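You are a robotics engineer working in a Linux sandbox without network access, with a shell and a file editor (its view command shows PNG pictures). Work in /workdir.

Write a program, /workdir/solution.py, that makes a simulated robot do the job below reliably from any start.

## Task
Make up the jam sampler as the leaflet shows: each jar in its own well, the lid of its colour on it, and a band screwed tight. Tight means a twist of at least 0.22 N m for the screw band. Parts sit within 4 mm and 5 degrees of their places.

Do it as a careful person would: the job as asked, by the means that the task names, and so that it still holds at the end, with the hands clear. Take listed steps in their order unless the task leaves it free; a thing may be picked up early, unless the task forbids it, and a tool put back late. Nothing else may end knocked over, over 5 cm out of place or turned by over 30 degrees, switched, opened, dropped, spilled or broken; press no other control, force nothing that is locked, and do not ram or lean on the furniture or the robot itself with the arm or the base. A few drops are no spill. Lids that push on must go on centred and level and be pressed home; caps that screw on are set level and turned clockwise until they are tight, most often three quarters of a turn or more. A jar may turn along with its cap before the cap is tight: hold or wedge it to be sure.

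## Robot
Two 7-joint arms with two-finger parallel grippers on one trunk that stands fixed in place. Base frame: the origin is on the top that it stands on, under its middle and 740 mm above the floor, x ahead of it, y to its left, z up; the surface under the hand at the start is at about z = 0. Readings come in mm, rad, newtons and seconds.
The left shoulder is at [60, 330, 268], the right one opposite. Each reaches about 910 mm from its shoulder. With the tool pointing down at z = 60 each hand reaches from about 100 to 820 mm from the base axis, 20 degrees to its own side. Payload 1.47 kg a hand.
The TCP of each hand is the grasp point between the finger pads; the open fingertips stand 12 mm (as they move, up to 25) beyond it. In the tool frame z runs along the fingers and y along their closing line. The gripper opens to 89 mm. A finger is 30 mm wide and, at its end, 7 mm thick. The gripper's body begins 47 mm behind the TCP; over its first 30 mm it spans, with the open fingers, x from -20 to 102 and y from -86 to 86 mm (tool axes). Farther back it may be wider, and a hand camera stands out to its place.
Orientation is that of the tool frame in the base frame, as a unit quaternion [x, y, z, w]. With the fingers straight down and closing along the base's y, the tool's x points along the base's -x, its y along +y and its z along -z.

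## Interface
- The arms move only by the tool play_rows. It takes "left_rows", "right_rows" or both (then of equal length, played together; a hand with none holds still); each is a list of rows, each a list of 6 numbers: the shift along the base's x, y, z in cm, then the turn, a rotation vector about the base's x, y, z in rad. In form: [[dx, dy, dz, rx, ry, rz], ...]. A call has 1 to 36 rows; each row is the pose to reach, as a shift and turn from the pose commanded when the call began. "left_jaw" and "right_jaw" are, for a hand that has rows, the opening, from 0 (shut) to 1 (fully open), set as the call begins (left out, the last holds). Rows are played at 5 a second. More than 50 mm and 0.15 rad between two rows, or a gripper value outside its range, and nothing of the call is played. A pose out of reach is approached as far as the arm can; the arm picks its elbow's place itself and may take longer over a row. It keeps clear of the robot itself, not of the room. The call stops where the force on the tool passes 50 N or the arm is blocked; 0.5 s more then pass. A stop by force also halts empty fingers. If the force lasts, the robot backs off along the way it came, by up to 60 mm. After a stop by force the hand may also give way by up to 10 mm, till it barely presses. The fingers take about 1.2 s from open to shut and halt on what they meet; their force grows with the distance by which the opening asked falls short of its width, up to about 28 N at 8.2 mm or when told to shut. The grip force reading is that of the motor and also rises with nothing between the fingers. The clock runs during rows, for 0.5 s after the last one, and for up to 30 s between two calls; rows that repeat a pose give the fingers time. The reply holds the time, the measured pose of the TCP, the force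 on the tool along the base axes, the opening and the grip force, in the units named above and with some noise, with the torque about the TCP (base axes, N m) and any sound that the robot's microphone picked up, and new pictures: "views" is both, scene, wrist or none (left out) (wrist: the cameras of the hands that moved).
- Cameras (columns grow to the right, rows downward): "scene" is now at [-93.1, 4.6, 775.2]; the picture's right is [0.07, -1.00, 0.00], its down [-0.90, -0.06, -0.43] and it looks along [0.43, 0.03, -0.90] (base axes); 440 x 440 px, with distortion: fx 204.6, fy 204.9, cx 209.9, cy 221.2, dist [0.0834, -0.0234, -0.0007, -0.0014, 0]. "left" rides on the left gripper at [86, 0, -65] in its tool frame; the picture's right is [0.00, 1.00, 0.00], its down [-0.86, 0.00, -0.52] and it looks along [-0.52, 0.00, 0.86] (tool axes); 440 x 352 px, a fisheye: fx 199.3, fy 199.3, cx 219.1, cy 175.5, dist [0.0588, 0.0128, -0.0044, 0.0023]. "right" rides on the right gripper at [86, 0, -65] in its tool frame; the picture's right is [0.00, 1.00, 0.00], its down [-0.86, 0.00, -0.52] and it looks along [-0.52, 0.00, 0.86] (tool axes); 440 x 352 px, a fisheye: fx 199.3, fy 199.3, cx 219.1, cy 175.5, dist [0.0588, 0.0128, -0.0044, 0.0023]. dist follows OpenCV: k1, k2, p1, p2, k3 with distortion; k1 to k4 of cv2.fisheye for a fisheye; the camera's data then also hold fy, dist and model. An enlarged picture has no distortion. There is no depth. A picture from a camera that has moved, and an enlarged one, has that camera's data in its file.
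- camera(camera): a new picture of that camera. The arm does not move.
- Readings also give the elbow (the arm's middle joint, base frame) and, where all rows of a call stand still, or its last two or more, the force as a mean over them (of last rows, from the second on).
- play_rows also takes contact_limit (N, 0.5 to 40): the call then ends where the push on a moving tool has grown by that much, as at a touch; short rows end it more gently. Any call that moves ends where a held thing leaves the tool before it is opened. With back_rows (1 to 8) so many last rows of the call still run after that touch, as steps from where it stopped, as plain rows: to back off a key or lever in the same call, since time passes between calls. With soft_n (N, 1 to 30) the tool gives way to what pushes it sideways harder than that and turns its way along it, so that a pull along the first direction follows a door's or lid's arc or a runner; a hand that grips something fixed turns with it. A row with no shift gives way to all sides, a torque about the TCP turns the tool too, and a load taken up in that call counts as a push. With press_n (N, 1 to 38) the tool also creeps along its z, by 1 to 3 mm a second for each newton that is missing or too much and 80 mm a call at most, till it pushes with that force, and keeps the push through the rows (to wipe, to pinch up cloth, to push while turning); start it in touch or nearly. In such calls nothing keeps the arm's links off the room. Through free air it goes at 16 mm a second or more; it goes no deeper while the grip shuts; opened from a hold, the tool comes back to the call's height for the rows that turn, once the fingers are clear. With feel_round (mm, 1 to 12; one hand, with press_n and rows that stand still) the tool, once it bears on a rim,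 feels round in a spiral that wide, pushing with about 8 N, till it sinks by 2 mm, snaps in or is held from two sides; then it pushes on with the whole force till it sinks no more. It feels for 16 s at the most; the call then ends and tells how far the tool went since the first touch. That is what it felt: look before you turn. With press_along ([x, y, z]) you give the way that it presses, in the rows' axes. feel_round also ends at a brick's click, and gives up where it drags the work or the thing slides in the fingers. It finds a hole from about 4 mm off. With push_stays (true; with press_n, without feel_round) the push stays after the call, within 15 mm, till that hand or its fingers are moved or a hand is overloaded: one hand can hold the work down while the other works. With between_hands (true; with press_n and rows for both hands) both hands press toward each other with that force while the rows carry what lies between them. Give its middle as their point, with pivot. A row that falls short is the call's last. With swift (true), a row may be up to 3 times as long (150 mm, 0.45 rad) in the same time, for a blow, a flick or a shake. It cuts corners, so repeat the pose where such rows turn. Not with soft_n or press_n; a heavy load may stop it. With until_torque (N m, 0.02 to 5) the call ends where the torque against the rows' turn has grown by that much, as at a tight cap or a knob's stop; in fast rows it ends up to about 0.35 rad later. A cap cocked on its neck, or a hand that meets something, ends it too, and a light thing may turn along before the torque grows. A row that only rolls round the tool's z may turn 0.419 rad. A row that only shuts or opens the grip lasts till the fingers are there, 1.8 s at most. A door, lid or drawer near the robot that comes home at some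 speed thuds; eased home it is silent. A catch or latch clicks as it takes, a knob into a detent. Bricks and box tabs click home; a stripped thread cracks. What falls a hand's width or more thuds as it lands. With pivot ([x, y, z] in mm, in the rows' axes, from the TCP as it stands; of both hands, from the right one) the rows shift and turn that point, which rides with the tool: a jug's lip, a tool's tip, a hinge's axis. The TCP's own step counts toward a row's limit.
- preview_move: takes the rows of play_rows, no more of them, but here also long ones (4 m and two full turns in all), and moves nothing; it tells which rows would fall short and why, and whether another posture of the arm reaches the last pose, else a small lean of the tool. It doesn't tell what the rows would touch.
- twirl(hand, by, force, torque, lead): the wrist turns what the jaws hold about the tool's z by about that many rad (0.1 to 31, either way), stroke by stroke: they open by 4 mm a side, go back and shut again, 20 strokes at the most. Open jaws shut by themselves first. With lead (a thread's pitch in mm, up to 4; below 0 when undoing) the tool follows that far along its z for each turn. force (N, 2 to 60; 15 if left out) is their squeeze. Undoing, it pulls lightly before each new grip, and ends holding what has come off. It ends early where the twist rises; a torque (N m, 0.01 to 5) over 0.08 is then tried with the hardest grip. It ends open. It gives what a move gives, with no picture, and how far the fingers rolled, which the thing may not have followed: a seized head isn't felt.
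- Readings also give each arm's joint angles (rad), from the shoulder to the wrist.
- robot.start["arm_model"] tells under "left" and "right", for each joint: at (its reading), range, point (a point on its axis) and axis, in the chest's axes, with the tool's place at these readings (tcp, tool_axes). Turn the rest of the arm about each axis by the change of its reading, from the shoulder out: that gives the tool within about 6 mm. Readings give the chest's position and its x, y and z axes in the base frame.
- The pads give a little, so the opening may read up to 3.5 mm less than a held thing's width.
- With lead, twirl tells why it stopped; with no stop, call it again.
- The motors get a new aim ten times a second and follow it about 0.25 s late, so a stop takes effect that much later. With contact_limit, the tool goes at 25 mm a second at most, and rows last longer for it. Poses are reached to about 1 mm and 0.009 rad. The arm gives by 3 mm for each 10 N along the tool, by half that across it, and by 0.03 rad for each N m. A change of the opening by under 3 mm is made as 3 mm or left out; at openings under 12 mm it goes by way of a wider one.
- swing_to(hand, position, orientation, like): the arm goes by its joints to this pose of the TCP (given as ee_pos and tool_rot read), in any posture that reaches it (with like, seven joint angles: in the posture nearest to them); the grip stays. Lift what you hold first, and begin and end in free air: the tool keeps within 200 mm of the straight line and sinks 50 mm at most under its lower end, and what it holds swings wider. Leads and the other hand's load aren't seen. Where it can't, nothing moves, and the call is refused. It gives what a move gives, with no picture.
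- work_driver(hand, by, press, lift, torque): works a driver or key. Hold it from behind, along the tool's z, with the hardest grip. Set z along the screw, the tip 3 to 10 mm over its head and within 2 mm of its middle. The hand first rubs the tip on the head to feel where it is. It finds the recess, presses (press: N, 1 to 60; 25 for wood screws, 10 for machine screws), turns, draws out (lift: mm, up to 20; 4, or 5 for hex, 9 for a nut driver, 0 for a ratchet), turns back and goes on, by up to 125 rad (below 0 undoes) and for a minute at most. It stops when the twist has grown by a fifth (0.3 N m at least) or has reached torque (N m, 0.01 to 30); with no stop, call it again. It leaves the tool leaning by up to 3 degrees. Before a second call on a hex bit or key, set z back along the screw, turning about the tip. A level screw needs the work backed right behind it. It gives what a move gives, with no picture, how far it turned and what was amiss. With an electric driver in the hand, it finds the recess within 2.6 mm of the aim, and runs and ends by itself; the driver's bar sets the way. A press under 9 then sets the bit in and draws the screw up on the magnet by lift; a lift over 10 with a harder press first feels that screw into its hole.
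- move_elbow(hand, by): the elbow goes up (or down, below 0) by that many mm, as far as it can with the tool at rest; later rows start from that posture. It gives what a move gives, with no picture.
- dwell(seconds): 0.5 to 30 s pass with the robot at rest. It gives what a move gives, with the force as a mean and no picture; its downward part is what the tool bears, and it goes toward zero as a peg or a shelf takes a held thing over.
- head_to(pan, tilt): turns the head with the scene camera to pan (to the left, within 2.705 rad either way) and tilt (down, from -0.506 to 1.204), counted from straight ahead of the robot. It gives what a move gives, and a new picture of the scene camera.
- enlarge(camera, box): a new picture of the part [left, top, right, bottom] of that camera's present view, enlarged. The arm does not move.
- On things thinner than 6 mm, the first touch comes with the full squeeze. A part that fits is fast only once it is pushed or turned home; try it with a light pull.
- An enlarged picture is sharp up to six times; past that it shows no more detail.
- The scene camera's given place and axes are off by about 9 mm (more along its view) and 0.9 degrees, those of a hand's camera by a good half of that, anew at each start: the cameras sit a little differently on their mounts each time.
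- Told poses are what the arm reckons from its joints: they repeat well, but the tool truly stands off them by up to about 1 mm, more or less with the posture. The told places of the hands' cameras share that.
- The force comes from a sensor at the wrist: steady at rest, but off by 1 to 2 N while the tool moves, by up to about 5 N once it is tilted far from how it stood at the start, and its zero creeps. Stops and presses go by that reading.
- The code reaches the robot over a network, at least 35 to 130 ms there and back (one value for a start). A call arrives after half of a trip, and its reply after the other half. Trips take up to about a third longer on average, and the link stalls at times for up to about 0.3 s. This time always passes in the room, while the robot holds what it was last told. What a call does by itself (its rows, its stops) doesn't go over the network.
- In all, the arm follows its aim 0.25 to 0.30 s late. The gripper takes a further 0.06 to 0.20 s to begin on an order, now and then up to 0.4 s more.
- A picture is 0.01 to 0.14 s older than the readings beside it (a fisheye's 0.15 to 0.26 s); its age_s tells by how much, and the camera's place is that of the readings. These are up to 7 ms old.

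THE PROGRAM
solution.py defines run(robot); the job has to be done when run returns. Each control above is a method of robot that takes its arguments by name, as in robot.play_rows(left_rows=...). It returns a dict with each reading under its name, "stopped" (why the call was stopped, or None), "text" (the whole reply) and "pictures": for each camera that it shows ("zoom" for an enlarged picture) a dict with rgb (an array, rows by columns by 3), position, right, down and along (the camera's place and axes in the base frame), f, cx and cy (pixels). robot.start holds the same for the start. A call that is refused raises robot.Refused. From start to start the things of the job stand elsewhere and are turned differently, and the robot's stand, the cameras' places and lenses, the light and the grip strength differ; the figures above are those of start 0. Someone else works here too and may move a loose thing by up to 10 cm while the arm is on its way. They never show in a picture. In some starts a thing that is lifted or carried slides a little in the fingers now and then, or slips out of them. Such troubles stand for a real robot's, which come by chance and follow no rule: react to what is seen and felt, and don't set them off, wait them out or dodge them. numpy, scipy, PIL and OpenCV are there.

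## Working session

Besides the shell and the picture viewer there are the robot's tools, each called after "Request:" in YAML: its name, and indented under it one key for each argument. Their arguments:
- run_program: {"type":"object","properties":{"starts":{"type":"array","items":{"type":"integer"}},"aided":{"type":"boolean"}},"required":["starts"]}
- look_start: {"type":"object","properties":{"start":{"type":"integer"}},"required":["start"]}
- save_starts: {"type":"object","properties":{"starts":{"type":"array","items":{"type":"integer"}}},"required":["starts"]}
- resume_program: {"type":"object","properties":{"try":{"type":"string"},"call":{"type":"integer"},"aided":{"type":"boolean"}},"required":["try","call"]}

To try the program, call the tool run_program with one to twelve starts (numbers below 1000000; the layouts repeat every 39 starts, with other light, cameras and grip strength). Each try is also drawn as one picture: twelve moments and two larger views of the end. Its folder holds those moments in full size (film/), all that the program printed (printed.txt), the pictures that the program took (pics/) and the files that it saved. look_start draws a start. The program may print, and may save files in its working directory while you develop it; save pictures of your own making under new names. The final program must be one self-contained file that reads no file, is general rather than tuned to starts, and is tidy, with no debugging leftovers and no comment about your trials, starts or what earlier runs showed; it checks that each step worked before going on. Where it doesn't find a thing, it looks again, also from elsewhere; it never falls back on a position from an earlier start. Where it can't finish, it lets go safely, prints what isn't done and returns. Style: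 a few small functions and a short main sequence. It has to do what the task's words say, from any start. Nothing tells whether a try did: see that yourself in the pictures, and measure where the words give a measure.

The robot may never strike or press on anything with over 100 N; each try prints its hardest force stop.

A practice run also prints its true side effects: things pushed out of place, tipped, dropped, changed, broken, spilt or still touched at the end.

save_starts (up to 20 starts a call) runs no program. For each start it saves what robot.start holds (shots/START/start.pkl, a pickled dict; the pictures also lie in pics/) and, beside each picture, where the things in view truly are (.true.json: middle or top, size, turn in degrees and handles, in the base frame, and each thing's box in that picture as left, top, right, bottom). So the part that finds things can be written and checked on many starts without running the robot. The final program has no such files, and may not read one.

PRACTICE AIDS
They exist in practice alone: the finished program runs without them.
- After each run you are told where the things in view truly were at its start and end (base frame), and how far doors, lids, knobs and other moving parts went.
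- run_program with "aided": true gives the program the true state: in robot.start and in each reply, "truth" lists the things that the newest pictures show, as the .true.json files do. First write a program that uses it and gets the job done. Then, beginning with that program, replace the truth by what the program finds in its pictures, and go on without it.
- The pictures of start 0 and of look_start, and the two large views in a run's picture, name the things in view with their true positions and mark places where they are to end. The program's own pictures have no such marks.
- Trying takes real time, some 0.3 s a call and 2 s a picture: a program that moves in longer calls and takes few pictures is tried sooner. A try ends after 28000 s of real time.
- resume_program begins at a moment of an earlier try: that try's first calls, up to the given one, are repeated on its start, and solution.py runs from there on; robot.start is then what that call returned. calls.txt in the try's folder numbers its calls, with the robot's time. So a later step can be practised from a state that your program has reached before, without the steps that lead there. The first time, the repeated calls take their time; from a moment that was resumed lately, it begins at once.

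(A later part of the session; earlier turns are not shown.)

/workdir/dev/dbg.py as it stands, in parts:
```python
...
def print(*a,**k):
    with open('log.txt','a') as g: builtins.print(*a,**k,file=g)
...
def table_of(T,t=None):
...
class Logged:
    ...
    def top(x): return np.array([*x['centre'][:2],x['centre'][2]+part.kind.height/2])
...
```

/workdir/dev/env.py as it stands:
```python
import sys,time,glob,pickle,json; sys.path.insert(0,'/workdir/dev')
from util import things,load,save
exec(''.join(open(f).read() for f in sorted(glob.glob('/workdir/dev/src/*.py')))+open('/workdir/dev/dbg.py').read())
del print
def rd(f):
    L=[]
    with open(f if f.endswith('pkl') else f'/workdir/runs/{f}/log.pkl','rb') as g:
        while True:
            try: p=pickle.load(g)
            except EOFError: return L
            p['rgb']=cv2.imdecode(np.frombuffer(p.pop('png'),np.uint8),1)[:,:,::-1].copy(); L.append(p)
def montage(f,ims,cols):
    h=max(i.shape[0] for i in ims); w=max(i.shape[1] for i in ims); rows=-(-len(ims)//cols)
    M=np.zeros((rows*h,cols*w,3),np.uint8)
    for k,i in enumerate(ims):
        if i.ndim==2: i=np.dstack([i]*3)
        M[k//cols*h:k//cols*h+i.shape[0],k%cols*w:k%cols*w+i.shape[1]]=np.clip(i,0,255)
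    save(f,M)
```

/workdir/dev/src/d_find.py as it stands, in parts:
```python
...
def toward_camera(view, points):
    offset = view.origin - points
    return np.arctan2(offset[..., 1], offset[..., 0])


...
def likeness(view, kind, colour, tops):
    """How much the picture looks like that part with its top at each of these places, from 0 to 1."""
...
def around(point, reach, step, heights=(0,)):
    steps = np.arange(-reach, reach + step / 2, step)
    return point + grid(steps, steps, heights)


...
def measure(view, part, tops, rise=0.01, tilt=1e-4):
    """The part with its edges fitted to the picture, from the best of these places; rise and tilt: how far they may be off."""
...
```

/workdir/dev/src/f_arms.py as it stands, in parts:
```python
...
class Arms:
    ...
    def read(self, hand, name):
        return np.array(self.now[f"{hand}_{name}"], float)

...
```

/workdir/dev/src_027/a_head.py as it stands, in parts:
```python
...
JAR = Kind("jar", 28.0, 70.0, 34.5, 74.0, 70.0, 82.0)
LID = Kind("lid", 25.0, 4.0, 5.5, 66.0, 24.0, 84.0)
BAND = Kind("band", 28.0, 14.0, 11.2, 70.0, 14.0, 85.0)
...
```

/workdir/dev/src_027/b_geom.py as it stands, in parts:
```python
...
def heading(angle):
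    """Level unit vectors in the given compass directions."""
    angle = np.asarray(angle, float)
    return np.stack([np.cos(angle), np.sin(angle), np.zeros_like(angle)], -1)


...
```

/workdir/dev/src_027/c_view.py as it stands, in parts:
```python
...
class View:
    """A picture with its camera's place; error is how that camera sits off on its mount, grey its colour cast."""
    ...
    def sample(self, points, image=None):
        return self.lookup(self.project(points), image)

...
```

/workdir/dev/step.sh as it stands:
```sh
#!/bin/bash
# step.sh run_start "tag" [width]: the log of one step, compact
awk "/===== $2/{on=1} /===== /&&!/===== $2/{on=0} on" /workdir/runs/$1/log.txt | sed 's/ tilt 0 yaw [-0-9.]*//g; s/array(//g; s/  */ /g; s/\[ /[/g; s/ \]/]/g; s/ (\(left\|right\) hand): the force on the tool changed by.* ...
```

```bash
cd /workdir; cat dev/src/h_job.py
```

```text
# ---------------------------------------------------------------- the steps

AIMING = 195.0
MEETING = np.array([370.0, 0.0, 230.0])
TIGHT, WELL_TIGHT = 0.3, 0.42
CLOSE_UP_OFFSET = (0.7, 0.0, 0.9)  # a part between the fingers looks this much farther off and lower than it is
NUDGES = [(0, 0, 0), (0, 0, 0), (-1.3, 0, 0), (1.3, 0, 0), (0, -1.3, 0), (0, 1.3, 0)]
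Hold = namedtuple("Hold", "hand part origin top axis")  # origin: the pose it was picked at; top and axis: in the tool frame


class Job:
    """The steps of the job; each checks its result, tries again, and raises GiveUp if it cannot be done."""

    def __init__(self, robot):
        self.table = Table()
        self.arms = Arms(robot, self.table)
        self.eyes = Eyes(robot, self.arms, self.table)
        self.hold = None

    def note_hold(self, hand, part, origin, seen):
        axes = self.arms.axes(hand)
        self.hold = Hold(hand, part, origin, (seen.top - self.arms.read(hand, "ee_pos")) @ axes, seen.axis @ axes)

    def held_part(self):
        """The held part where the hand has it now."""
        hand, part, _, top, axis = self.hold
        axes = self.arms.axes(hand)
        return Part(part.kind, part.colour, self.arms.read(hand, "ee_pos") + axes @ top, axes @ axis)

    def still_held(self):
        return abs(self.arms.read(self.hold.hand, "width") - 2 * self.hold.part.kind.radius + 1) < 3

    def pose_for(self, top, azimuth, tip=0.0):
        """The pose that has the held part with its top there, upright or tipped by that angle toward the azimuth."""
        pose = np.array([0, 0, 0, azimuth, wrap(np.arctan2(-self.hold.axis[0], -self.hold.axis[2]) + tip)])
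        return shifted(pose, top - tool_axes(pose) @ self.hold.top)

    def let_go(self):
        hand, opening = self.hold.hand, self.hold.part.kind.opening
        self.hold = None
        self.arms.set_jaws(hand, opening)
        self.arms.rise(hand, CRUISE - 15)

    def put_back(self):
        """Sets the held part down where it was taken, or failing that where the hand is."""
        hand = self.hold.hand
        if self.still_held():
            self.arms.travel(hand, at_height(self.hold.origin, AIMING))
        if self.still_held():
            self.arms.feel(hand, at_height(self.arms.pose(hand), 20))
            self.table.loose.append(self.held_part())
        self.let_go()

    def look_around(self, hand):
        self.arms.move(hand, at_height(self.arms.pose(hand), 240), opening=FULL_OPENING)
        self.eyes.notice(self.eyes.wide(hand))

    def inspect(self, hand, part):
        """The part as the hand above it sees it: where it should stand, else at any height and tilt. None if it is gone."""
        view = self.eyes.close(hand, part.top, part.top - part.kind.height * UP, margin=55)
        seen = locate(view, part, 18)
        if not seen or seen.score < 0.75:
            askew = locate(view, part, 18, np.arange(part.kind.height, 100, 4) - part.top[2], rise=3, tilt=0.1)
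            return askew if askew and (not seen or askew.score > seen.score + 0.15) else seen
        return seen

    def pick(self, part, colour, attempt):
        """Takes the part, in a way that suits the well of this colour; true if it is in the hand."""
        arms, table, kind = self.arms, self.table, part.kind
        hover = max(122, part.top[2] + 60)
        table.lane += [part.top[1] - 170, part.top[1] + 170]
        for _, hand, grip, _ in in_turn(transfer_plans(table, part, table.well(colour, kind.end_top), arms.busy), attempt):
            print("plan", hand, deg(grip))  #dbg
            if arms.send(hand, at_height(grip, hover), [grip], kind.opening):
                break
        else:
            table.loose.remove(part)
            return False
        seen = self.inspect(hand, part)
        table.loose.remove(part)
        if not seen:
            table.clutter = []
            self.look_around(hand)
            return False
        shift = seen.top - part.top
        if np.linalg.norm(shift) < 8 and self.grasp(hand, seen, shifted(grip, shift)):
            return True
        table.loose.append(seen)
        return False

    def grasp(self, hand, part, grip):
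        """Lowers the hand round the part and shuts it; true if width and picture show it held."""
        arms = self.arms
        if arms.feel(hand, grip, at_height(grip, arms.pose(hand)[2]), limit=5) and arms.pose(hand)[2] > grip[2] + 2:
            for side in (-1, 1):
                x, y, z = arms.read(hand, "ee_pos") + arms.axes(hand) @ [0, side * (part.kind.opening / 2 + 4), FINGERTIP]
                self.table.clutter.append((x, y, 8, z + 5))
            return False
        arms.set_jaws(hand, 0)
        self.note_hold(hand, part, grip, part)
        if self.still_held():
            seen = measure(self.eyes.close(hand, part.top, part.top - part.kind.height * UP), part, around(part.top, 5, 0.5))
            print("gripped", seen.top - part.top, "%.2f" % seen.score, truth(seen))  #dbg
            if seen.score > 0.45:
                self.note_hold(hand, seen, grip, seen)
                return True
        self.let_go()
        return False

    def hand_over(self):
        """Passes a part that lay on its side or upside down to the other hand, which takes it by its top; true if it did."""
        arms, giver, kind = self.arms, self.hold.hand, self.hold.part.kind
        taker, azimuth = OTHER[giver], SIDE[giver] * np.pi / 2
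        crosswise = 0.0 if kind is JAR else azimuth
        if arms.travel(giver, self.pose_for(MEETING, azimuth, -np.pi / 2)):
            part = self.held_part()
            grip = backed_off(np.append(part.top, [azimuth, -np.pi / 2]), FINGERTIP - kind.grip)
            if arms.travel(taker, backed_off(grip), [grip], kind.opening):
                if not arms.roll(giver, crosswise):
                    arms.feel(taker, grip, limit=5)
                    if abs(arms.set_jaws(taker, 0) - 2 * kind.radius) < 3:
                        self.note_hold(taker, part, self.table.free_spot(taker), part)
                arms.set_jaws(OTHER[self.hold.hand], kind.opening)
                arms.move(taker, backed_off(grip))
                arms.roll(giver, -crosswise)
        arms.park(OTHER[self.hold.hand])
        return self.hold.hand == taker

    def check_hold(self, view):
        """Notes how the held part has slid or tipped in the fingers; true if it can still be set in level."""
        held = self.held_part()
        seen = measure(view, held, around(held.top, 4, 1, np.arange(-10, 4)), rise=3, tilt=0.05)
        seen.top += from_frame((0, 0, self.arms.pose(self.hold.hand)[3]), CLOSE_UP_OFFSET)
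        print("held", seen.top - held.top, np.degrees(seen.axis[:2]), "%.2f" % seen.score, truth(held))  #dbg
        if np.linalg.norm(seen.axis - held.axis) < 0.04:
            seen.axis = held.axis
            if seen.kind is JAR and np.linalg.norm(seen.top - held.top) < 2:
                seen.top = held.top
        if seen.score > 0.65:
            self.note_hold(*self.hold[:3], seen)
        return seen.score > 0.65 and abs(self.hold.axis[1]) < 0.07

    def aim(self, colour):
        """Looks at the held part and its place in one picture; returns where its top is to go, or None."""
        view = self.eyes.close(self.hold.hand, self.held_part().top, self.table.well(colour))
        place = find_place(view, self.table, colour, 12) if self.check_hold(view) else None
        return None if place is None else at_height(place, self.hold.part.kind.end_top)

    def carry(self, colour, attempt):
        """Takes the held part over its well; true if it got there."""
        hand, kind = self.hold.hand, self.hold.part.kind
        top = self.table.well(colour, kind.end_top)
        plans = shortlist(ranked_grips(self.table, hand, top - kind.grip * UP, self.pose_for(top, 0)[4], kind.opening))
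        for plan in in_turn(plans, attempt):
            goal = self.pose_for(top, plan.pose[3])
            if self.arms.travel(hand, at_height(goal, AIMING), [goal]) or not self.still_held():
                return self.still_held()
        return False

    def lower(self, top):
        """Feels the held part down until it bears; true if its top got down to there."""
        arms, hand = self.arms, self.hold.hand
        goal = self.pose_for(top, arms.pose(hand)[3])
        high, low, deep = (shifted(goal, rise * UP) for rise in (30, 18, -4))
        limit = 6 if self.hold.part.kind is JAR else 2.5
        if arms.move(hand, high) and not arms.feel(hand, low, high, limit):
            arms.feel(hand, deep, low, limit, step=2)
        print("touch", self.held_part().top - top, truth(self.held_part()))  #dbg
        return self.still_held() and self.held_part().top[2] < top[2] + 7.5

    def place(self, colour):
        """Sets the held part down in its place and lets go of it; true if it is seen to sit there."""
        arms, hand, part = self.arms, self.hold.hand, self.hold.part
        for attempt, nudge in enumerate(NUDGES):
            top = self.aim(colour) if self.carry(colour, attempt) else None
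            if top is not None and self.lower(top + nudge):
                if part.kind is BAND:
                    arms.play(hand, np.zeros((3, 6)), press_n=7, press_along=[0, 0, -1])
                self.let_go()
                if self.sits(hand, Part(part.kind, colour, top)):
                    self.table.filled[colour], self.table.clutter = part.kind, []
                    return True
            if not self.hold or not self.still_held() or (top is None and attempt):
                break
        if self.hold:
            self.put_back()
        self.look_around(hand)
        self.eyes.follow_caddy(hand)
        return False

    def view_placed(self, hand, part):
        """The part at a well, with its height and tilt, as the hand above it sees it."""
        view = self.eyes.close(hand, part.top, at_height(part.top, CADDY_TOP))
        seen = measure(view, part, around(part.top, 9, 0.8, (0, 2.5, 5)), rise=2, tilt=0.04)
        print("placed", seen.top - part.top, np.degrees(seen.axis[:2]), "%.2f" % seen.score, truth(part))  #dbg
        return seen

    def sits(self, hand, part):
        """Whether a part that was just set down lies level in its place; if it lies askew, it counts as loose again."""
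        if part.kind is JAR:
            return bool(locate(self.eyes.close(hand, part.top, at_height(part.top, CADDY_TOP)), part, 4))
        seen = self.view_placed(hand, part)
        off_aim, off_well = (np.linalg.norm((seen.top - place)[:2]) for place in (part.top, self.table.well(part.colour)))
        perched = part.kind is LID and off_well > 6 and seen.top[2] > LID.end_top + 0.3
        if seen.score > 0.5 and (off_aim > 3 or perched or np.linalg.norm(seen.axis[:2]) > 0.06):
            self.table.loose.append(seen)
            return False
        return seen.score > 0.5

    def next_part(self, kind, colour):
        """The loose part for this well, or None; bands are taken in the order in which the wells lie."""
        parts = [part for part in self.table.loose if part.kind is kind and part.colour in (colour, None)]
        return min(parts, key=lambda part: (part.colour is None, part.top[1] * np.sin(self.table.caddy[2])), default=None)

    def bring(self, kind, colour):
        """Puts a part of this kind at the well of this colour."""
        for attempt in range(8):
            TAG[0] = f"{kind.name} {colour}"; print("=====", TAG[0])  #dbg
            if attempt == 4 or not self.next_part(kind, colour):
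                self.eyes.survey(attempt)
            part = self.next_part(kind, colour)
            if part and self.pick(part, colour, attempt) and self.place(colour):
                return
        raise GiveUp(f"the {kind.name} could not be brought to its place")

    def screw_on(self, colour):
        """Runs the band down its thread, pressing lightly so that the jar stands still, until it is seen seated."""
        arms, band = self.arms, Part(BAND, colour, self.table.well(colour, BAND.end_top))
        for _, hand, first, last in screwing_plans(self.table, band.top, arms.busy):
            print("screw plan", hand, deg(first), deg(last))  #dbg
            if not arms.send(hand, at_height(first, CRUISE - 15), [first, last], 66):
                continue
            centre = self.view_placed(hand, band).top
            angle, first = first[3] - last[3], shifted(first, centre - band.top)
            if arms.feel(hand, first, at_height(first, CRUISE - 15), limit=5):
                continue
            for _ in range(int(10 / angle) + 1):
                arms.set_jaws(hand, 0)
                seated = arms.turn(hand, centre, angle, 0.14, press_n=7, press_along=[0, 0, -1], until_torque=0.09)
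                print("stroke", truth(band))  #dbg
                arms.set_jaws(hand, 66)
                if seated:
                    break
                first = at_height(first, arms.pose(hand)[2])
                arms.feel(hand, shifted(first, 8 * UP), limit=6)
                arms.move(hand, first)
            arms.rise(hand, CRUISE - 15)
            seen = self.view_placed(hand, band)
            if seen.score > 0.5 and seen.top[2] < BAND.end_top + 1.5:
                return
        raise GiveUp("the band does not run down its thread")

    def wrench(self, hand, turn, centre):
        """Turns the band in small steps until the twist is well over the one asked for; returns the highest twist felt."""
        arms, highest = self.arms, 0.0
        for stroke in range(10):
            arms.set_jaws(hand, 66)
            arms.feel(hand, turn, limit=6)
            arms.call("dwell", seconds=0.5)
            slack = arms.twist(hand, centre)
            if abs(arms.set_jaws(hand, 0) - 2 * BAND.radius) > 3:
                break
            for _ in range(7):
                if highest < WELL_TIGHT:
                    arms.turn(hand, centre, STROKE / 7, STROKE)
                    highest = max(highest, arms.twist(hand, centre) - slack)
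                    print("twist", "%.2f" % (arms.twist(hand, centre) - slack), truth(Part(BAND, None, centre))[-7:], truth(Part(JAR, None, centre))[-7:])  #dbg
            if highest > (WELL_TIGHT if stroke < 2 else TIGHT):
                break
        return highest

    def hold_and_wrench(self, hand, turn, hold, centre):
        """With this hand round the band, shuts the other one on the jar for as long as it wrenches; true if that got tight."""
        arms, other = self.arms, OTHER[hand]
        if not arms.travel(other, backed_off(hold), [hold], 66):
            return False
        held = not arms.feel(other, hold, backed_off(hold), limit=6) and abs(arms.set_jaws(other, 0) - 2 * JAR.radius) < 3
        tight = held and self.wrench(hand, turn, centre) > TIGHT
        arms.set_jaws(other, 66)
        arms.move(other, backed_off(hold))
        if not self.hold:
            arms.set_jaws(hand, 66)
        arms.park(other)
        return tight

    def tighten_in_well(self, band, hand, turn, hold):
        """Tightens the band with its jar standing in the well; true if that worked."""
        arms = self.arms
        print("tighten plan", hand, deg(turn), deg(hold))  #dbg
        if not arms.send(hand, at_height(turn, CRUISE), [turn], 66):
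            return False
        seen = measure(self.eyes.close(hand, band.top), band, around(band.top, 12, 0.8))
        print("band", seen.top - band.top, "%.2f" % seen.score, truth(seen))  #dbg
        if seen.score < 0.6:
            self.eyes.follow_caddy(hand)
            return False
        turn, hold = shifted(turn, seen.top - band.top), shifted(hold, seen.top - band.top)
        return not arms.feel(hand, turn, at_height(turn, CRUISE), limit=6) and self.hold_and_wrench(hand, turn, hold, seen.top)

    def tighten_aloft(self, band, attempt):
        """Lifts the jar by its band to where the other hand has room, tightens it and sets it back; true if that worked."""
        self.table.loose.append(band)
        if not self.pick(band, band.colour, attempt):
            return False
        arms, hand = self.arms, self.hold.hand
        del self.table.filled[band.colour]
        turn, tight = self.pose_for(np.array([330, 200 * SIDE[hand], 232]), 0.3 * SIDE[hand]), False
        if arms.rise(hand, 215) and arms.travel(hand, turn) and self.check_hold(self.eyes.close(hand, self.held_part().top)):
            top = self.held_part().top
            hold = backed_off(np.append(top - 48 * UP, [1.1 * SIDE[hand], -np.pi / 2]), 10)
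            tight = self.hold_and_wrench(hand, turn, hold, top)
        if not self.place(band.colour):
            raise GiveUp(f"the {band.colour} jar could not be set back in its well")
        return tight

    def tighten(self, colour):
        """Turns the band tight with one hand while the other holds the jar: in its well, if both hands get at it there."""
        TAG[0] = f"tighten {colour}"; print("=====", TAG[0])  #dbg
        plans = iter(tightening_plans(self.table, self.table.well(colour, BAND.end_top)))
        for attempt in range(6):
            for hand in (OTHER[self.arms.busy], self.arms.busy):
                self.arms.park(hand)
            band = Part(BAND, colour, self.table.well(colour, BAND.end_top))
            plan = attempt < 3 and next((plan for plan in plans if self.arms.can_meet(*plan[1:])), None)
            if self.tighten_in_well(band, *plan[1:]) if plan else self.tighten_aloft(band, attempt):
                return
        raise GiveUp("the band could not be turned tight")

    def clear_away(self):
        """Sets down what is held, opens the hands and takes them aside."""
        with suppress(GiveUp):
            if self.hold:
                self.put_back()
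        for hand in sorted(HANDS, key=lambda hand: self.arms.pose(hand)[2]):
            with suppress(GiveUp):
                self.arms.set_jaws(hand, BAND.opening)
                self.arms.park(hand)


def steps_of(job):
    """The leaflet's steps in their order: a description and an action each."""
    steps = [(f"{colour} jar in its well", partial(job.bring, JAR, colour)) for colour in COLOURS]
    steps += [(f"lid on the {colour} jar", partial(job.bring, LID, colour)) for colour in COLOURS]
    for colour in COLOURS:
        steps += [(f"band on the {colour} jar", partial(job.bring, BAND, colour)),
                  (f"band of the {colour} jar screwed down", partial(job.screw_on, colour))]
    return steps + [(f"band of the {colour} jar tight", partial(job.tighten, colour)) for colour in COLOURS]


def run(robot):
    job = Job(robot)
    steps = steps_of(job)
    try:
        job.arms.stand_back()
        job.eyes.first_survey()
        for part in job.table.loose: print("loose", part.kind.name, part.colour, part.top, "%.2f" % part.score, truth(part))  #dbg
        while steps:
            steps[0][1]()
            print("Done:", steps.pop(0)[0])
    except GiveUp as problem:
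        print(f"Stopped: {problem}. Not done:", "; ".join(description for description, _ in steps))
    job.clear_away()
```

```bash
cd /workdir; cat dev/dbg.py dev/x_fall.py dev/ed.py dev/sum.py dev/pics.py; ls; ls runs 2>/dev/null | tail -5
```

```text
# ======== debug appendix
import time, pickle
np.set_printoptions(precision=1,suppress=True,linewidth=220)
import builtins
def print(*a,**k):
    with open('log.txt','a') as g: builtins.print(*a,**k,file=g)
FL={'strawberry':'red','grape':'purple','peach':'orange','mint':'green'}
def table_of(T,t=None):
    t=t or Table(); t.loose=[]
    for x in T:
        n=x['name']; c=x['centre']; top=[c[0],c[1],x['foot_top_z'][1]]
        if n=='jam caddy': t.caddy=np.array([c[0],c[1],np.radians(x['yaw'])])
        elif 'leaflet' in n: t.leaflet=np.array([c[0],c[1],np.radians(x['yaw'])])
        elif n.endswith('jam jar'): t.loose.append(Part(JAR,FL[n.split()[0]],top))
        elif n.endswith('flat lid'): t.loose.append(Part(LID,n.split()[0],top))
        elif n=='screw band': t.loose.append(Part(BAND,None,top))
    return t
def deg(p): return np.r_[p[:3],np.degrees(p[3:])]
class Logged:
    def __init__(s,robot): s.r=robot; s.start=robot.start; s.Refused=robot.Refused; s.n=0; s.log=[]; s.last=robot.start; s.truth=robot.start.get('truth'); LOG[:]=[s]
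    def __getattr__(s,name):
        def f(**k):
            s.n+=1; t0=time.time()
            try: r=getattr(s.r,name)(**k)
            except s.Refused as e: print('   REFUSED',name,e); raise
            if 'left_ee_pos' in r: s.last=r
            if r.get('truth'): s.truth=r['truth']
            h='left' if ('left_rows' in k or 'left' in (k.get('hand'),k.get('camera'))) else 'right'
            if name=='preview_move':
                if 'every row' not in r['text']: print(f'  #{s.n} preview',r['text'][:230])
            elif name in('play_rows','swing_to','move_elbow'):
                R=Rotation.from_quat(r[h+'_tool_rot']).as_matrix()
                o={a:b for a,b in k.items() if 'rows' not in a and a!='pivot'}
                print(f"  #{s.n} t{r['time']:.0f} {h[0]} n{len(k.get(h+'_rows',[]))}",np.array(r[h+'_ee_pos']),'%.0f/%.1f'%(np.degrees(np.arctan2(R[0,1],-R[1,1])),np.degrees(np.arctan2(-R[2,0],-R[2,2]))),'F',np.array(r[h+'_contact_force']),'Tz',r[h+'_wrist_torque'][2],'w',r[h+'_width'],'q',np.array(r[h+'_joint angles']),' '.join(f'{a[-9:]}={b:.2f}' if isinstance(b,float) else f'{a[-9:]}={b}' for a,b in o.items()),(r['stopped'] or '')[11:110])
            if r.get('heard'): print('HEARD',r['heard'])
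            if r.get('pictures'):
                for c,p in r['pictures'].items():
                    q={a:b for a,b in p.items() if a!='rgb'}; q['png']=cv2.imencode('.png',np.ascontiguousarray(p['rgb'][:,:,::-1]))[1].tobytes()
                    q.update(cam=k.get('camera',c),n=s.n,truth=r.get('truth'),tag=TAG[0],cal=ERR.get(k.get('camera')),readings={a:b for a,b in s.last.items() if a.startswith(('left_','right_','time'))})
                    with open('log.pkl','ab') as g: pickle.dump(q,g)
            return r
        return f
TAG=['']
LOG=[]
def truth(part):
    T=LOG and LOG[0].truth
    if not T: return ''
    c=[x for x in T if x['name'].endswith(part.kind.name)]
    if not c: return 'T?'
    def top(x): return np.array([*x['centre'][:2],x['centre'][2]+part.kind.height/2])
    x=min(c,key=lambda x:np.linalg.norm(top(x)-part.top))
    return f"T{top(x)-part.top} tilt {x['tilt']} yaw {x['yaw']}"
ERR={}
_run=run
def run(robot):
    import traceback
    try: _run(Logged(robot))
    except Exception: print('CRASH',traceback.format_exc()[-700:])

def _run(robot):
    job=Job(robot); arms,t,eyes=job.arms,job.table,job.eyes
    arms.stand_back(); eyes.first_survey()
    def shots(hand,part):
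        c=part.top-part.axis*part.kind.height/2
        TAG[0]='fallen %s %s %s'%(part.kind.name,part.colour,' '.join('%.3f'%x for x in (*part.top,*part.axis)))
        print(TAG[0])
        for p in shortlist(ranked_grips(t,hand,at_height(c,100),0.0,70))[0:6:2]+[min(ranked_grips(t,hand,at_height(c,100),0.0,70,2.4))]:
            if arms.travel(hand,p.pose): eyes.close(hand,at_height(c,0),at_height(c,2*c[2]),margin=60)
        arms.move(hand,at_height(arms.pose(hand),240),opening=FULL_OPENING); eyes.wide(hand)
        t.loose[-1]=Part(JAR if part.kind is JAR else BAND,'x',at_height(c,2*c[2])); t.clutter.append((*c[:2],42,2*c[2]))
        TAG[0]='x'
    for kind,col in ((BAND,'red'),(LID,'purple'),(LID,'orange')):
        for a in range(3):
            part=job.next_part(kind,col)
            if part and job.pick(part,col,a): break
        h=job.hold; job.hold=h._replace(top=h.top-h.axis*kind.height,axis=-h.axis)
        print('hand over',job.hand_over(),truth(job.held_part())); hand=job.hold.hand
        job.put_back(); shots(hand,t.loose[-1])
    for col in COLOURS:
        part=job.next_part(JAR,col); hand='left'
        p=ranked_grips(t,hand,part.top-45*UP,np.radians(38),74)[0]
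        if p.cost>20 or not arms.send(hand,at_height(p.pose,130),[p.pose],74): continue
        seen=job.inspect(hand,part)
        if not seen or not job.grasp(hand,seen,shifted(p.pose,seen.top-part.top)): continue
        t.loose.remove(part)
        for q in shortlist(ranked_grips(t,hand,at_height(seen.top,12),np.radians(-52),74,np.random.uniform(-2,2))):
            if arms.travel(hand,at_height(q.pose,130),[q.pose]): break
        arms.feel(hand,at_height(arms.pose(hand),25)); t.loose.append(job.held_part()); job.let_go(); shots(hand,t.loose[-1])
    TAG[0]='survey'
    for hand in HANDS: eyes.tour(hand)
def edit(f,a,b):
    f=f if f.startswith('/') else '/workdir/dev/src/'+f; s=open(f).read(); assert s.count(a)==1,(f,a,s.count(a)); open(f,'w').write(s.replace(a,b))
def between(f,a,b,new):
    f='/workdir/dev/src/'+f; s=open(f).read(); i=s.index(a); j=s.index(b,i) if b else len(s); open(f,'w').write(s[:i]+new+s[j:])
import sys,glob,re
for f in sorted(glob.glob(f'/workdir/runs/{sys.argv[1]}_start*/log.txt')):
    L=[l.strip() for l in open(f)]
    steps=[l[6:] for l in L if l.startswith('=====')]
    rep={s:steps.count(s) for s in steps if steps.count(s)>1}
    cnt=lambda p:sum(l.startswith(p) for l in L)
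    print(f.split('/')[-2],'done',cnt('Done'),'repeats',rep,'touch',cnt('touch'),'screwplans',cnt('screw plan'),'follow',cnt('follow'),[l[:90] for l in L if l.startswith(('Stopped','CRASH','REFUSED'))])
    out=''
    for l in L:
        if l.startswith('===== tighten'): out+=' | '+l.split()[-1][0]+':'
        elif out and l.startswith('tighten plan'): out+=' W'
        elif out and l.startswith('plan'): out+=' A'
        elif l.startswith('twist'): out+=' %d'%round(100*float(l.split()[1]))
    print('   ',out[:420])
exec(open('/workdir/dev/env.py').read())
# pics.py run from to [cols scale]
L=[p for p in rd(sys.argv[1]) if int(sys.argv[2])<=p['n']<=int(sys.argv[3])]; cols=int(sys.argv[4]) if len(sys.argv)>4 else 4; sc=float(sys.argv[5]) if len(sys.argv)>5 else 0.7
ims=[]
for p in L:
    im=cv2.resize(p['rgb'],None,fx=sc,fy=sc,interpolation=cv2.INTER_AREA); cv2.putText(im,str(p['n']),(3,14),0,0.5,(0,255,255)); ims.append(im)
montage('/workdir/view/a.png',ims,min(cols,len(ims)))
__pycache__
dev
pics
runs
shots
solution.py
start0
view
030_start73
030_start74
031_start48
031_start50
031_start52
```

```bash
cd /workdir; cat dev/env.py; dev/step.sh 030_start46 "jar purple" 170 | grep -v '^  #' | head -20
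```

```text
import sys,time,glob,pickle,json; sys.path.insert(0,'/workdir/dev')
from util import things,load,save
exec(''.join(open(f).read() for f in sorted(glob.glob('/workdir/dev/src/*.py')))+open('/workdir/dev/dbg.py').read())
del print
def rd(f):
    L=[]
    with open(f if f.endswith('pkl') else f'/workdir/runs/{f}/log.pkl','rb') as g:
        while True:
            try: p=pickle.load(g)
            except EOFError: return L
            p['rgb']=cv2.imdecode(np.frombuffer(p.pop('png'),np.uint8),1)[:,:,::-1].copy(); L.append(p)
def montage(f,ims,cols):
    h=max(i.shape[0] for i in ims); w=max(i.shape[1] for i in ims); rows=-(-len(ims)//cols)
    M=np.zeros((rows*h,cols*w,3),np.uint8)
    for k,i in enumerate(ims):
        if i.ndim==2: i=np.dstack([i]*3)
        M[k//cols*h:k//cols*h+i.shape[0],k%cols*w:k%cols*w+i.shape[1]]=np.clip(i,0,255)
    save(f,M)
===== jar purple
plan left [498.3 537.5 61.1 30. 15.]
 #77 t135 l n15 [498.4 537.4 129.9] 30/15.0 F [0. -0.7 -0.2] Tz -0.02 w 74.4 q [-0.1 0.4 -0.4 1.8 0.1 1.2 -0.] jaw=0.83 
locate jar purple [498.5 537.6 70.] 0.85 [2.5 -4.9 -0.] [-0. -0.] 1.00 T[-0. -0.7 0.]
 #80 t140 l n16 [501.1 532.8 61.5] 30/15.0 F [0.1 -0.5 -0.2] Tz -0.02 w 74.4 q [-0.1 0.5 -0.3 1.9 0.2 1.1 -0.1] act_limit=5 
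 #81 t142 l n1 [501. 532.6 61.3] 30/15.0 F [0.2 -0.8 0.2] Tz -0.03 w 55.7 q [-0.1 0.5 -0.3 1.9 0.2 1.1 -0.1] jaw=0.00 
gripped [0.3 0.5 -0.] 0.95 T[-0.3 -0.2 0.]
 #85 t148 l n18 [276.3 330.7 194.7] -50/15.1 F [0.1 -0.9 -2.1] Tz -0.01 w 55.7 q [0.3 -0.7 -0.1 2.7 -0.2 1.4 -0.6] 
held [-1. -0.1 0.9] [-0.3 0.2] 0.92 T[-1.1 0.4 0.6]
well [-0.6 0.5 -0.] 0.98
 #88 t151 l n6 [275.5 331.1 103.3] -50/15.0 F [-0.3 -0.4 -2.2] Tz -0.01 w 55.7 q [0.3 -0.6 -0.1 2.9 -0.3 1. -0.5] 
 #89 t152 l n3 [275.5 331.1 91.5] -50/15.0 F [0. -0.1 -2.4] Tz 0.02 w 55.7 q [0.3 -0.5 -0.1 2.9 -0.3 1. -0.5] act_limit=6 
 #90 t156 l n12 [276.3 331.3 73.5] -50/15.0 F [-0.1 -0.3 -2.1] Tz -0.01 w 55.7 q [0.2 -0.5 -0.1 2.9 -0.3 0.9 -0.5] act_limit=6 row 12 TOUCH
touch [0.5 0.1 0.2] T[-0.9 0.8 -0.2]
 #91 t157 l n1 [276.5 331.3 73.6] -50/15.0 F [-0.4 -0.4 -0.3] Tz -0.01 w 73.9 q [0.2 -0.5 -0.1 2.9 -0.3 0.9 -0.5] jaw=0.83 
 #92 t159 l n6 [276.4 331.1 159.9] -50/14.9 F [-0.5 -0.6 0.] Tz -0.02 w 73.9 q [0.3 -0.7 -0.1 2.8 -0.2 1.2 -0.6] 
locate jar purple [276.4 331.1 82.] 0.15 T[0.6 0.9 0.]
 #95 t162 l n5 [276. 331.4 239.9] -50/14.9 F [0.4 -0.5 -0.1] Tz 0.01 w 88.9 q [0.3 -0.8 -0.1 2.6 -0.2 1.5 -0.6] jaw=1.00 
 #98 t165 l n9 [295.4 280.6 262.2] -10/-0.0 F [-0.4 -0.6 -0.5] Tz 0.01 w 88.9 q [0.1 -0.9 0.1 2.6 0. 1.4 -0.] 
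locate jar red [264.8 407.9 82.] 0.56 [6.2 9.1 -0.] [-0. 0.] 0.99 T[1. 0. 0.]
```

```bash
cd /workdir; cat > dev/t10.py <<'E'
exec(open('/workdir/dev/env.py').read())
for r in ('031_start48','031_start50','031_start52'):
    L=[p for p in rd(r) if p['tag'].startswith('fallen')]
    last=None
    for p in L:
        if p['tag']!=last: print(r,p['n'],p['tag']); last=p['tag']
L=[p for p in rd('031_start48') if p['tag'].startswith('fallen')]
ims=[]
for p in L:
    im=cv2.resize(p['rgb'],(200,200),interpolation=cv2.INTER_AREA); cv2.putText(im,str(p['n']),(3,14),0,0.5,(0,255,255)); ims.append(im)
montage('/workdir/view/a.png',ims,7)
E
python3 dev/t10.py
```

```text
031_start48 82 fallen band None 420.521 19.679 14.303 0.005 -0.002 1.000
031_start48 131 fallen lid purple 274.387 -288.082 34.202 0.004 -0.002 -1.000
031_start48 176 fallen lid orange 440.034 140.372 6.603 -0.000 0.004 1.000
031_start48 208 fallen jar red 397.649 281.491 27.486 -0.184 0.983 -0.003
031_start48 240 fallen jar purple 290.631 424.285 27.185 -0.506 0.863 0.002
031_start48 273 fallen jar orange 286.980 144.751 25.983 -0.943 -0.332 -0.007
031_start48 305 fallen jar green 296.933 271.690 26.155 0.861 0.509 -0.006
031_start50 89 fallen band None 224.310 258.269 15.795 0.006 0.003 -1.000
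031_start50 138 fallen lid purple 266.805 -302.350 40.100 0.008 -0.003 -1.000
031_start50 183 fallen lid orange 352.174 -322.050 33.999 0.004 -0.002 -1.000
031_start50 216 fallen jar red 350.479 220.497 27.526 -0.008 -1.000 -0.000
031_start50 248 fallen jar purple 358.484 416.118 27.362 -0.769 0.640 -0.005
031_start50 281 fallen jar orange 499.932 301.339 28.598 -0.985 0.172 -0.001
031_start50 314 fallen jar green 270.216 59.653 28.192 -1.000 -0.002 -0.005
031_start52 89 fallen band None 93.437 185.514 5.696 0.001 -0.002 -1.000
031_start52 126 fallen lid purple 339.629 -160.437 5.506 0.006 -0.002 1.000
031_start52 173 fallen band x 339.618 -160.433 7.011 0.000 0.000 1.000
031_start52 206 fallen jar red 355.899 225.157 27.802 -0.767 -0.641 -0.008
031_start52 239 fallen jar purple 243.997 393.643 26.998 -0.336 0.942 -0.001
031_start52 271 fallen jar orange 355.870 382.580 26.326 0.345 0.939 -0.004
031_start52 305 fallen jar green 542.089 313.366 25.393 -0.761 0.648 -0.014
```

View /workdir/view/a.png

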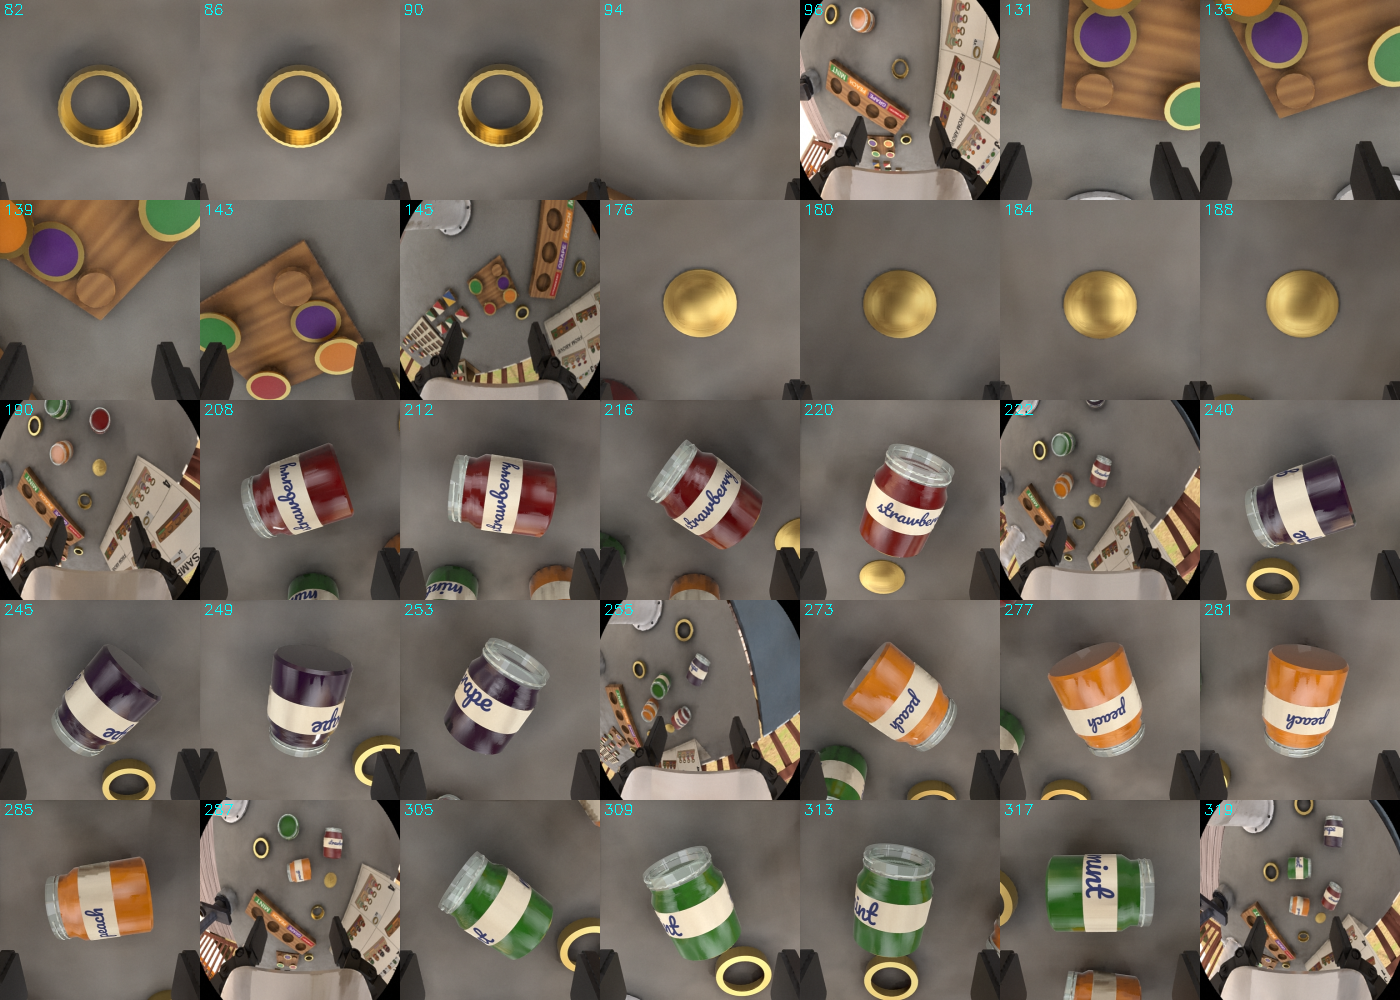

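```bash
cd /workdir; cat > dev/t11.py <<'E'
exec(open('/workdir/dev/env.py').read())
def V(p): return View(p,*p['cal']) if p.get('cal') else View(p)
out=[]
for r in sorted(glob.glob('/workdir/runs/030_start*')):
    r=r.split('/')[-1]
    for p in rd(r):
        if 'dist' in p or not p['truth'] or not p['tag'].startswith(('jar','lid')): continue
        col=p['tag'].split()[1]
        t=table_of(p['truth'])
        for part in t.loose:
            if part.kind is JAR and part.colour==col and abs(part.top[2]-82)<1 and not any(l.kind is LID and np.linalg.norm(l.top-part.top)<8 for l in t.loose):
                v=V(p); tops=around(part.top,4,0.8)
                s=likeness(v,JAR,col,tops).max(); m=measure(v,part,around(part.top,12,0.8))
                out.append((s,m.score,np.linalg.norm(m.top-part.top),r,p['n'],p['tag'],p))
out.sort(key=lambda x:x[0])
for o in out[:8]: print('%.2f %.2f %.1f'%o[:3],o[3:6])
print(len(out),min(o[1] for o in out),max(o[2] for o in out))
montage('/workdir/view/a.png',[cv2.resize(o[6]['rgb'],(260,260),interpolation=cv2.INTER_AREA) for o in out[:4]],4)
E
python3 dev/t11.py
```

```text
0.00 0.00 17.0 ('030_start44', 136, 'lid red')
0.00 0.00 17.0 ('030_start44', 140, 'lid red')
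0.00 0.00 17.0 ('030_start44', 155, 'lid purple')
0.00 0.00 17.0 ('030_start44', 159, 'lid purple')
0.00 0.00 17.0 ('030_start44', 174, 'lid orange')
0.00 0.00 17.0 ('030_start44', 178, 'lid orange')
0.00 0.00 17.0 ('030_start44', 193, 'lid green')
0.00 0.00 17.0 ('030_start44', 197, 'lid green')
92 0.0 16.97056274847714
```

View /workdir/view/a.png

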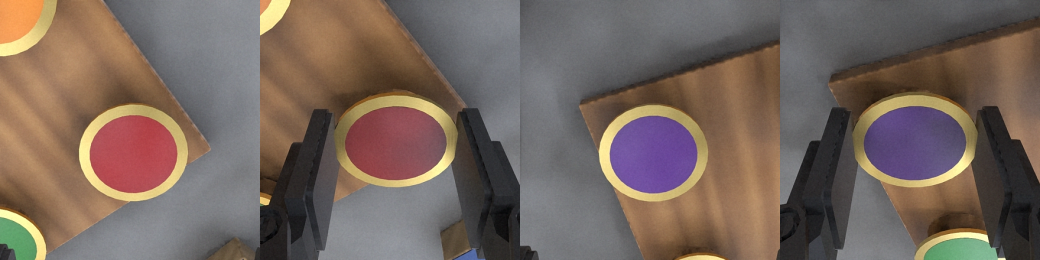

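```bash
cd /workdir; sed -i 's/v=V(p); tops=around(part.top,4,0.8)/v=V(p); tops=around(part.top,4,0.8); px=v.project(part.top)\n                if px.min()<20 or px.max()>v.rgb.shape[0]-20: continue/' dev/t11.py; python3 dev/t11.py
```

```text
0.09 0.72 0.9 ('030_start47', 222, 'lid purple')
0.11 0.95 0.8 ('030_start47', 210, 'lid purple')
0.13 0.90 0.9 ('030_start47', 206, 'lid purple')
0.15 0.98 1.0 ('030_start46', 94, 'jar purple')
0.16 0.94 0.8 ('030_start48', 163, 'lid purple')
0.16 0.92 0.6 ('030_start47', 93, 'jar purple')
0.18 0.90 0.9 ('030_start73', 93, 'jar purple')
0.18 0.93 1.1 ('030_start73', 112, 'jar orange')
48 0.6458333333333334 1.8054708363345275
```

View /workdir/view/a.png

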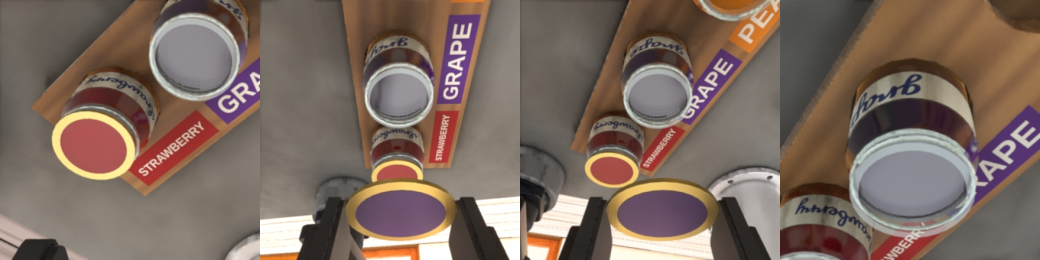

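```bash
cd /workdir; cp -r dev/src dev/src_031
cat > dev/t12.py <<'E'
exec(open('/workdir/dev/env.py').read())
def V(p): return View(p,*p['cal']) if p.get('cal') else View(p)
# radial profiles of flipped / upright flats in close pictures
ims=[]
for r,ns,kind in (('031_start48',(82,94),BAND),('031_start50',(89,),BAND),('031_start48',(176,),LID),('031_start52',(126,),LID)):
    for p in rd(r):
        if p['n'] in ns:
            v=V(p); tag=np.array(p['tag'].split()[3:6],float)
            x=min((x for x in p['truth'] if x['name'].endswith(kind.name)),key=lambda x:np.linalg.norm(np.array(x['centre'])-tag))
            top=np.array([*x['centre'][:2],x['foot_top_z'][1]]); print(r,p['n'],x['centre'],x['tilt'],x['foot_top_z'])
            a=toward_camera(v,top)+np.linspace(-np.pi,np.pi,360); rr=np.arange(10,36,0.1)
            im=v.sample(top+rr[:,None,None]*heading(a),p['rgb']).copy()
            for k in (15,20,25,30): im[int((k-10)*10),::8]=(0,255,255)
            ims.append(im)
montage('/workdir/view/a.png',ims,3)
E
python3 dev/t12.py
```

```text
031_start48 82 [421.0, 20.0, 7.0] 180 [0.0, 14.0]
031_start48 94 [421.0, 20.0, 7.0] 180 [0.0, 14.0]
031_start50 89 [231.0, 253.0, 7.0] 0 [0.0, 14.0]
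031_start48 176 [441.0, 141.0, 2.0] 180 [0.0, 4.0]Traceback (most recent call last):
  File "/workdir/dev/t12.py", line 9, in <module>
    x=min((x for x in p['truth'] if x['name'].endswith(kind.name)),key=lambda x:np.linalg.norm(np.array(x['centre'])-tag))
ValueError: min() iterable argument is empty
```

View /workdir/view/a.png

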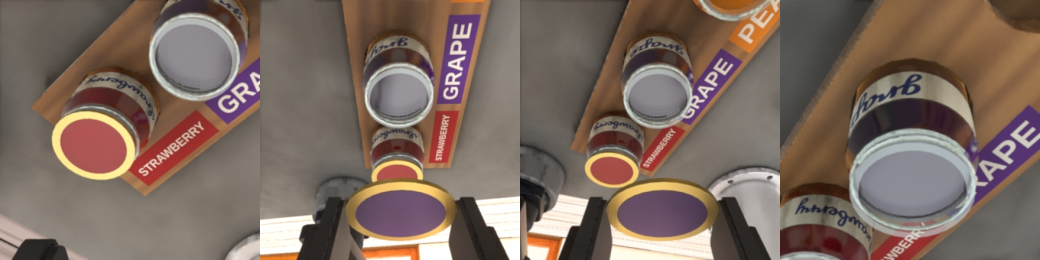

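```bash
cd /workdir; sed -i "s/,('031_start52',(126,),LID)//" dev/t12.py; sed -i 's/ims,3)/ims,4)/' dev/t12.py; python3 dev/t12.py
```

```text
031_start48 82 [421.0, 20.0, 7.0] 180 [0.0, 14.0]
031_start48 94 [421.0, 20.0, 7.0] 180 [0.0, 14.0]
031_start50 89 [231.0, 253.0, 7.0] 0 [0.0, 14.0]
031_start48 176 [441.0, 141.0, 2.0] 180 [0.0, 4.0]
```

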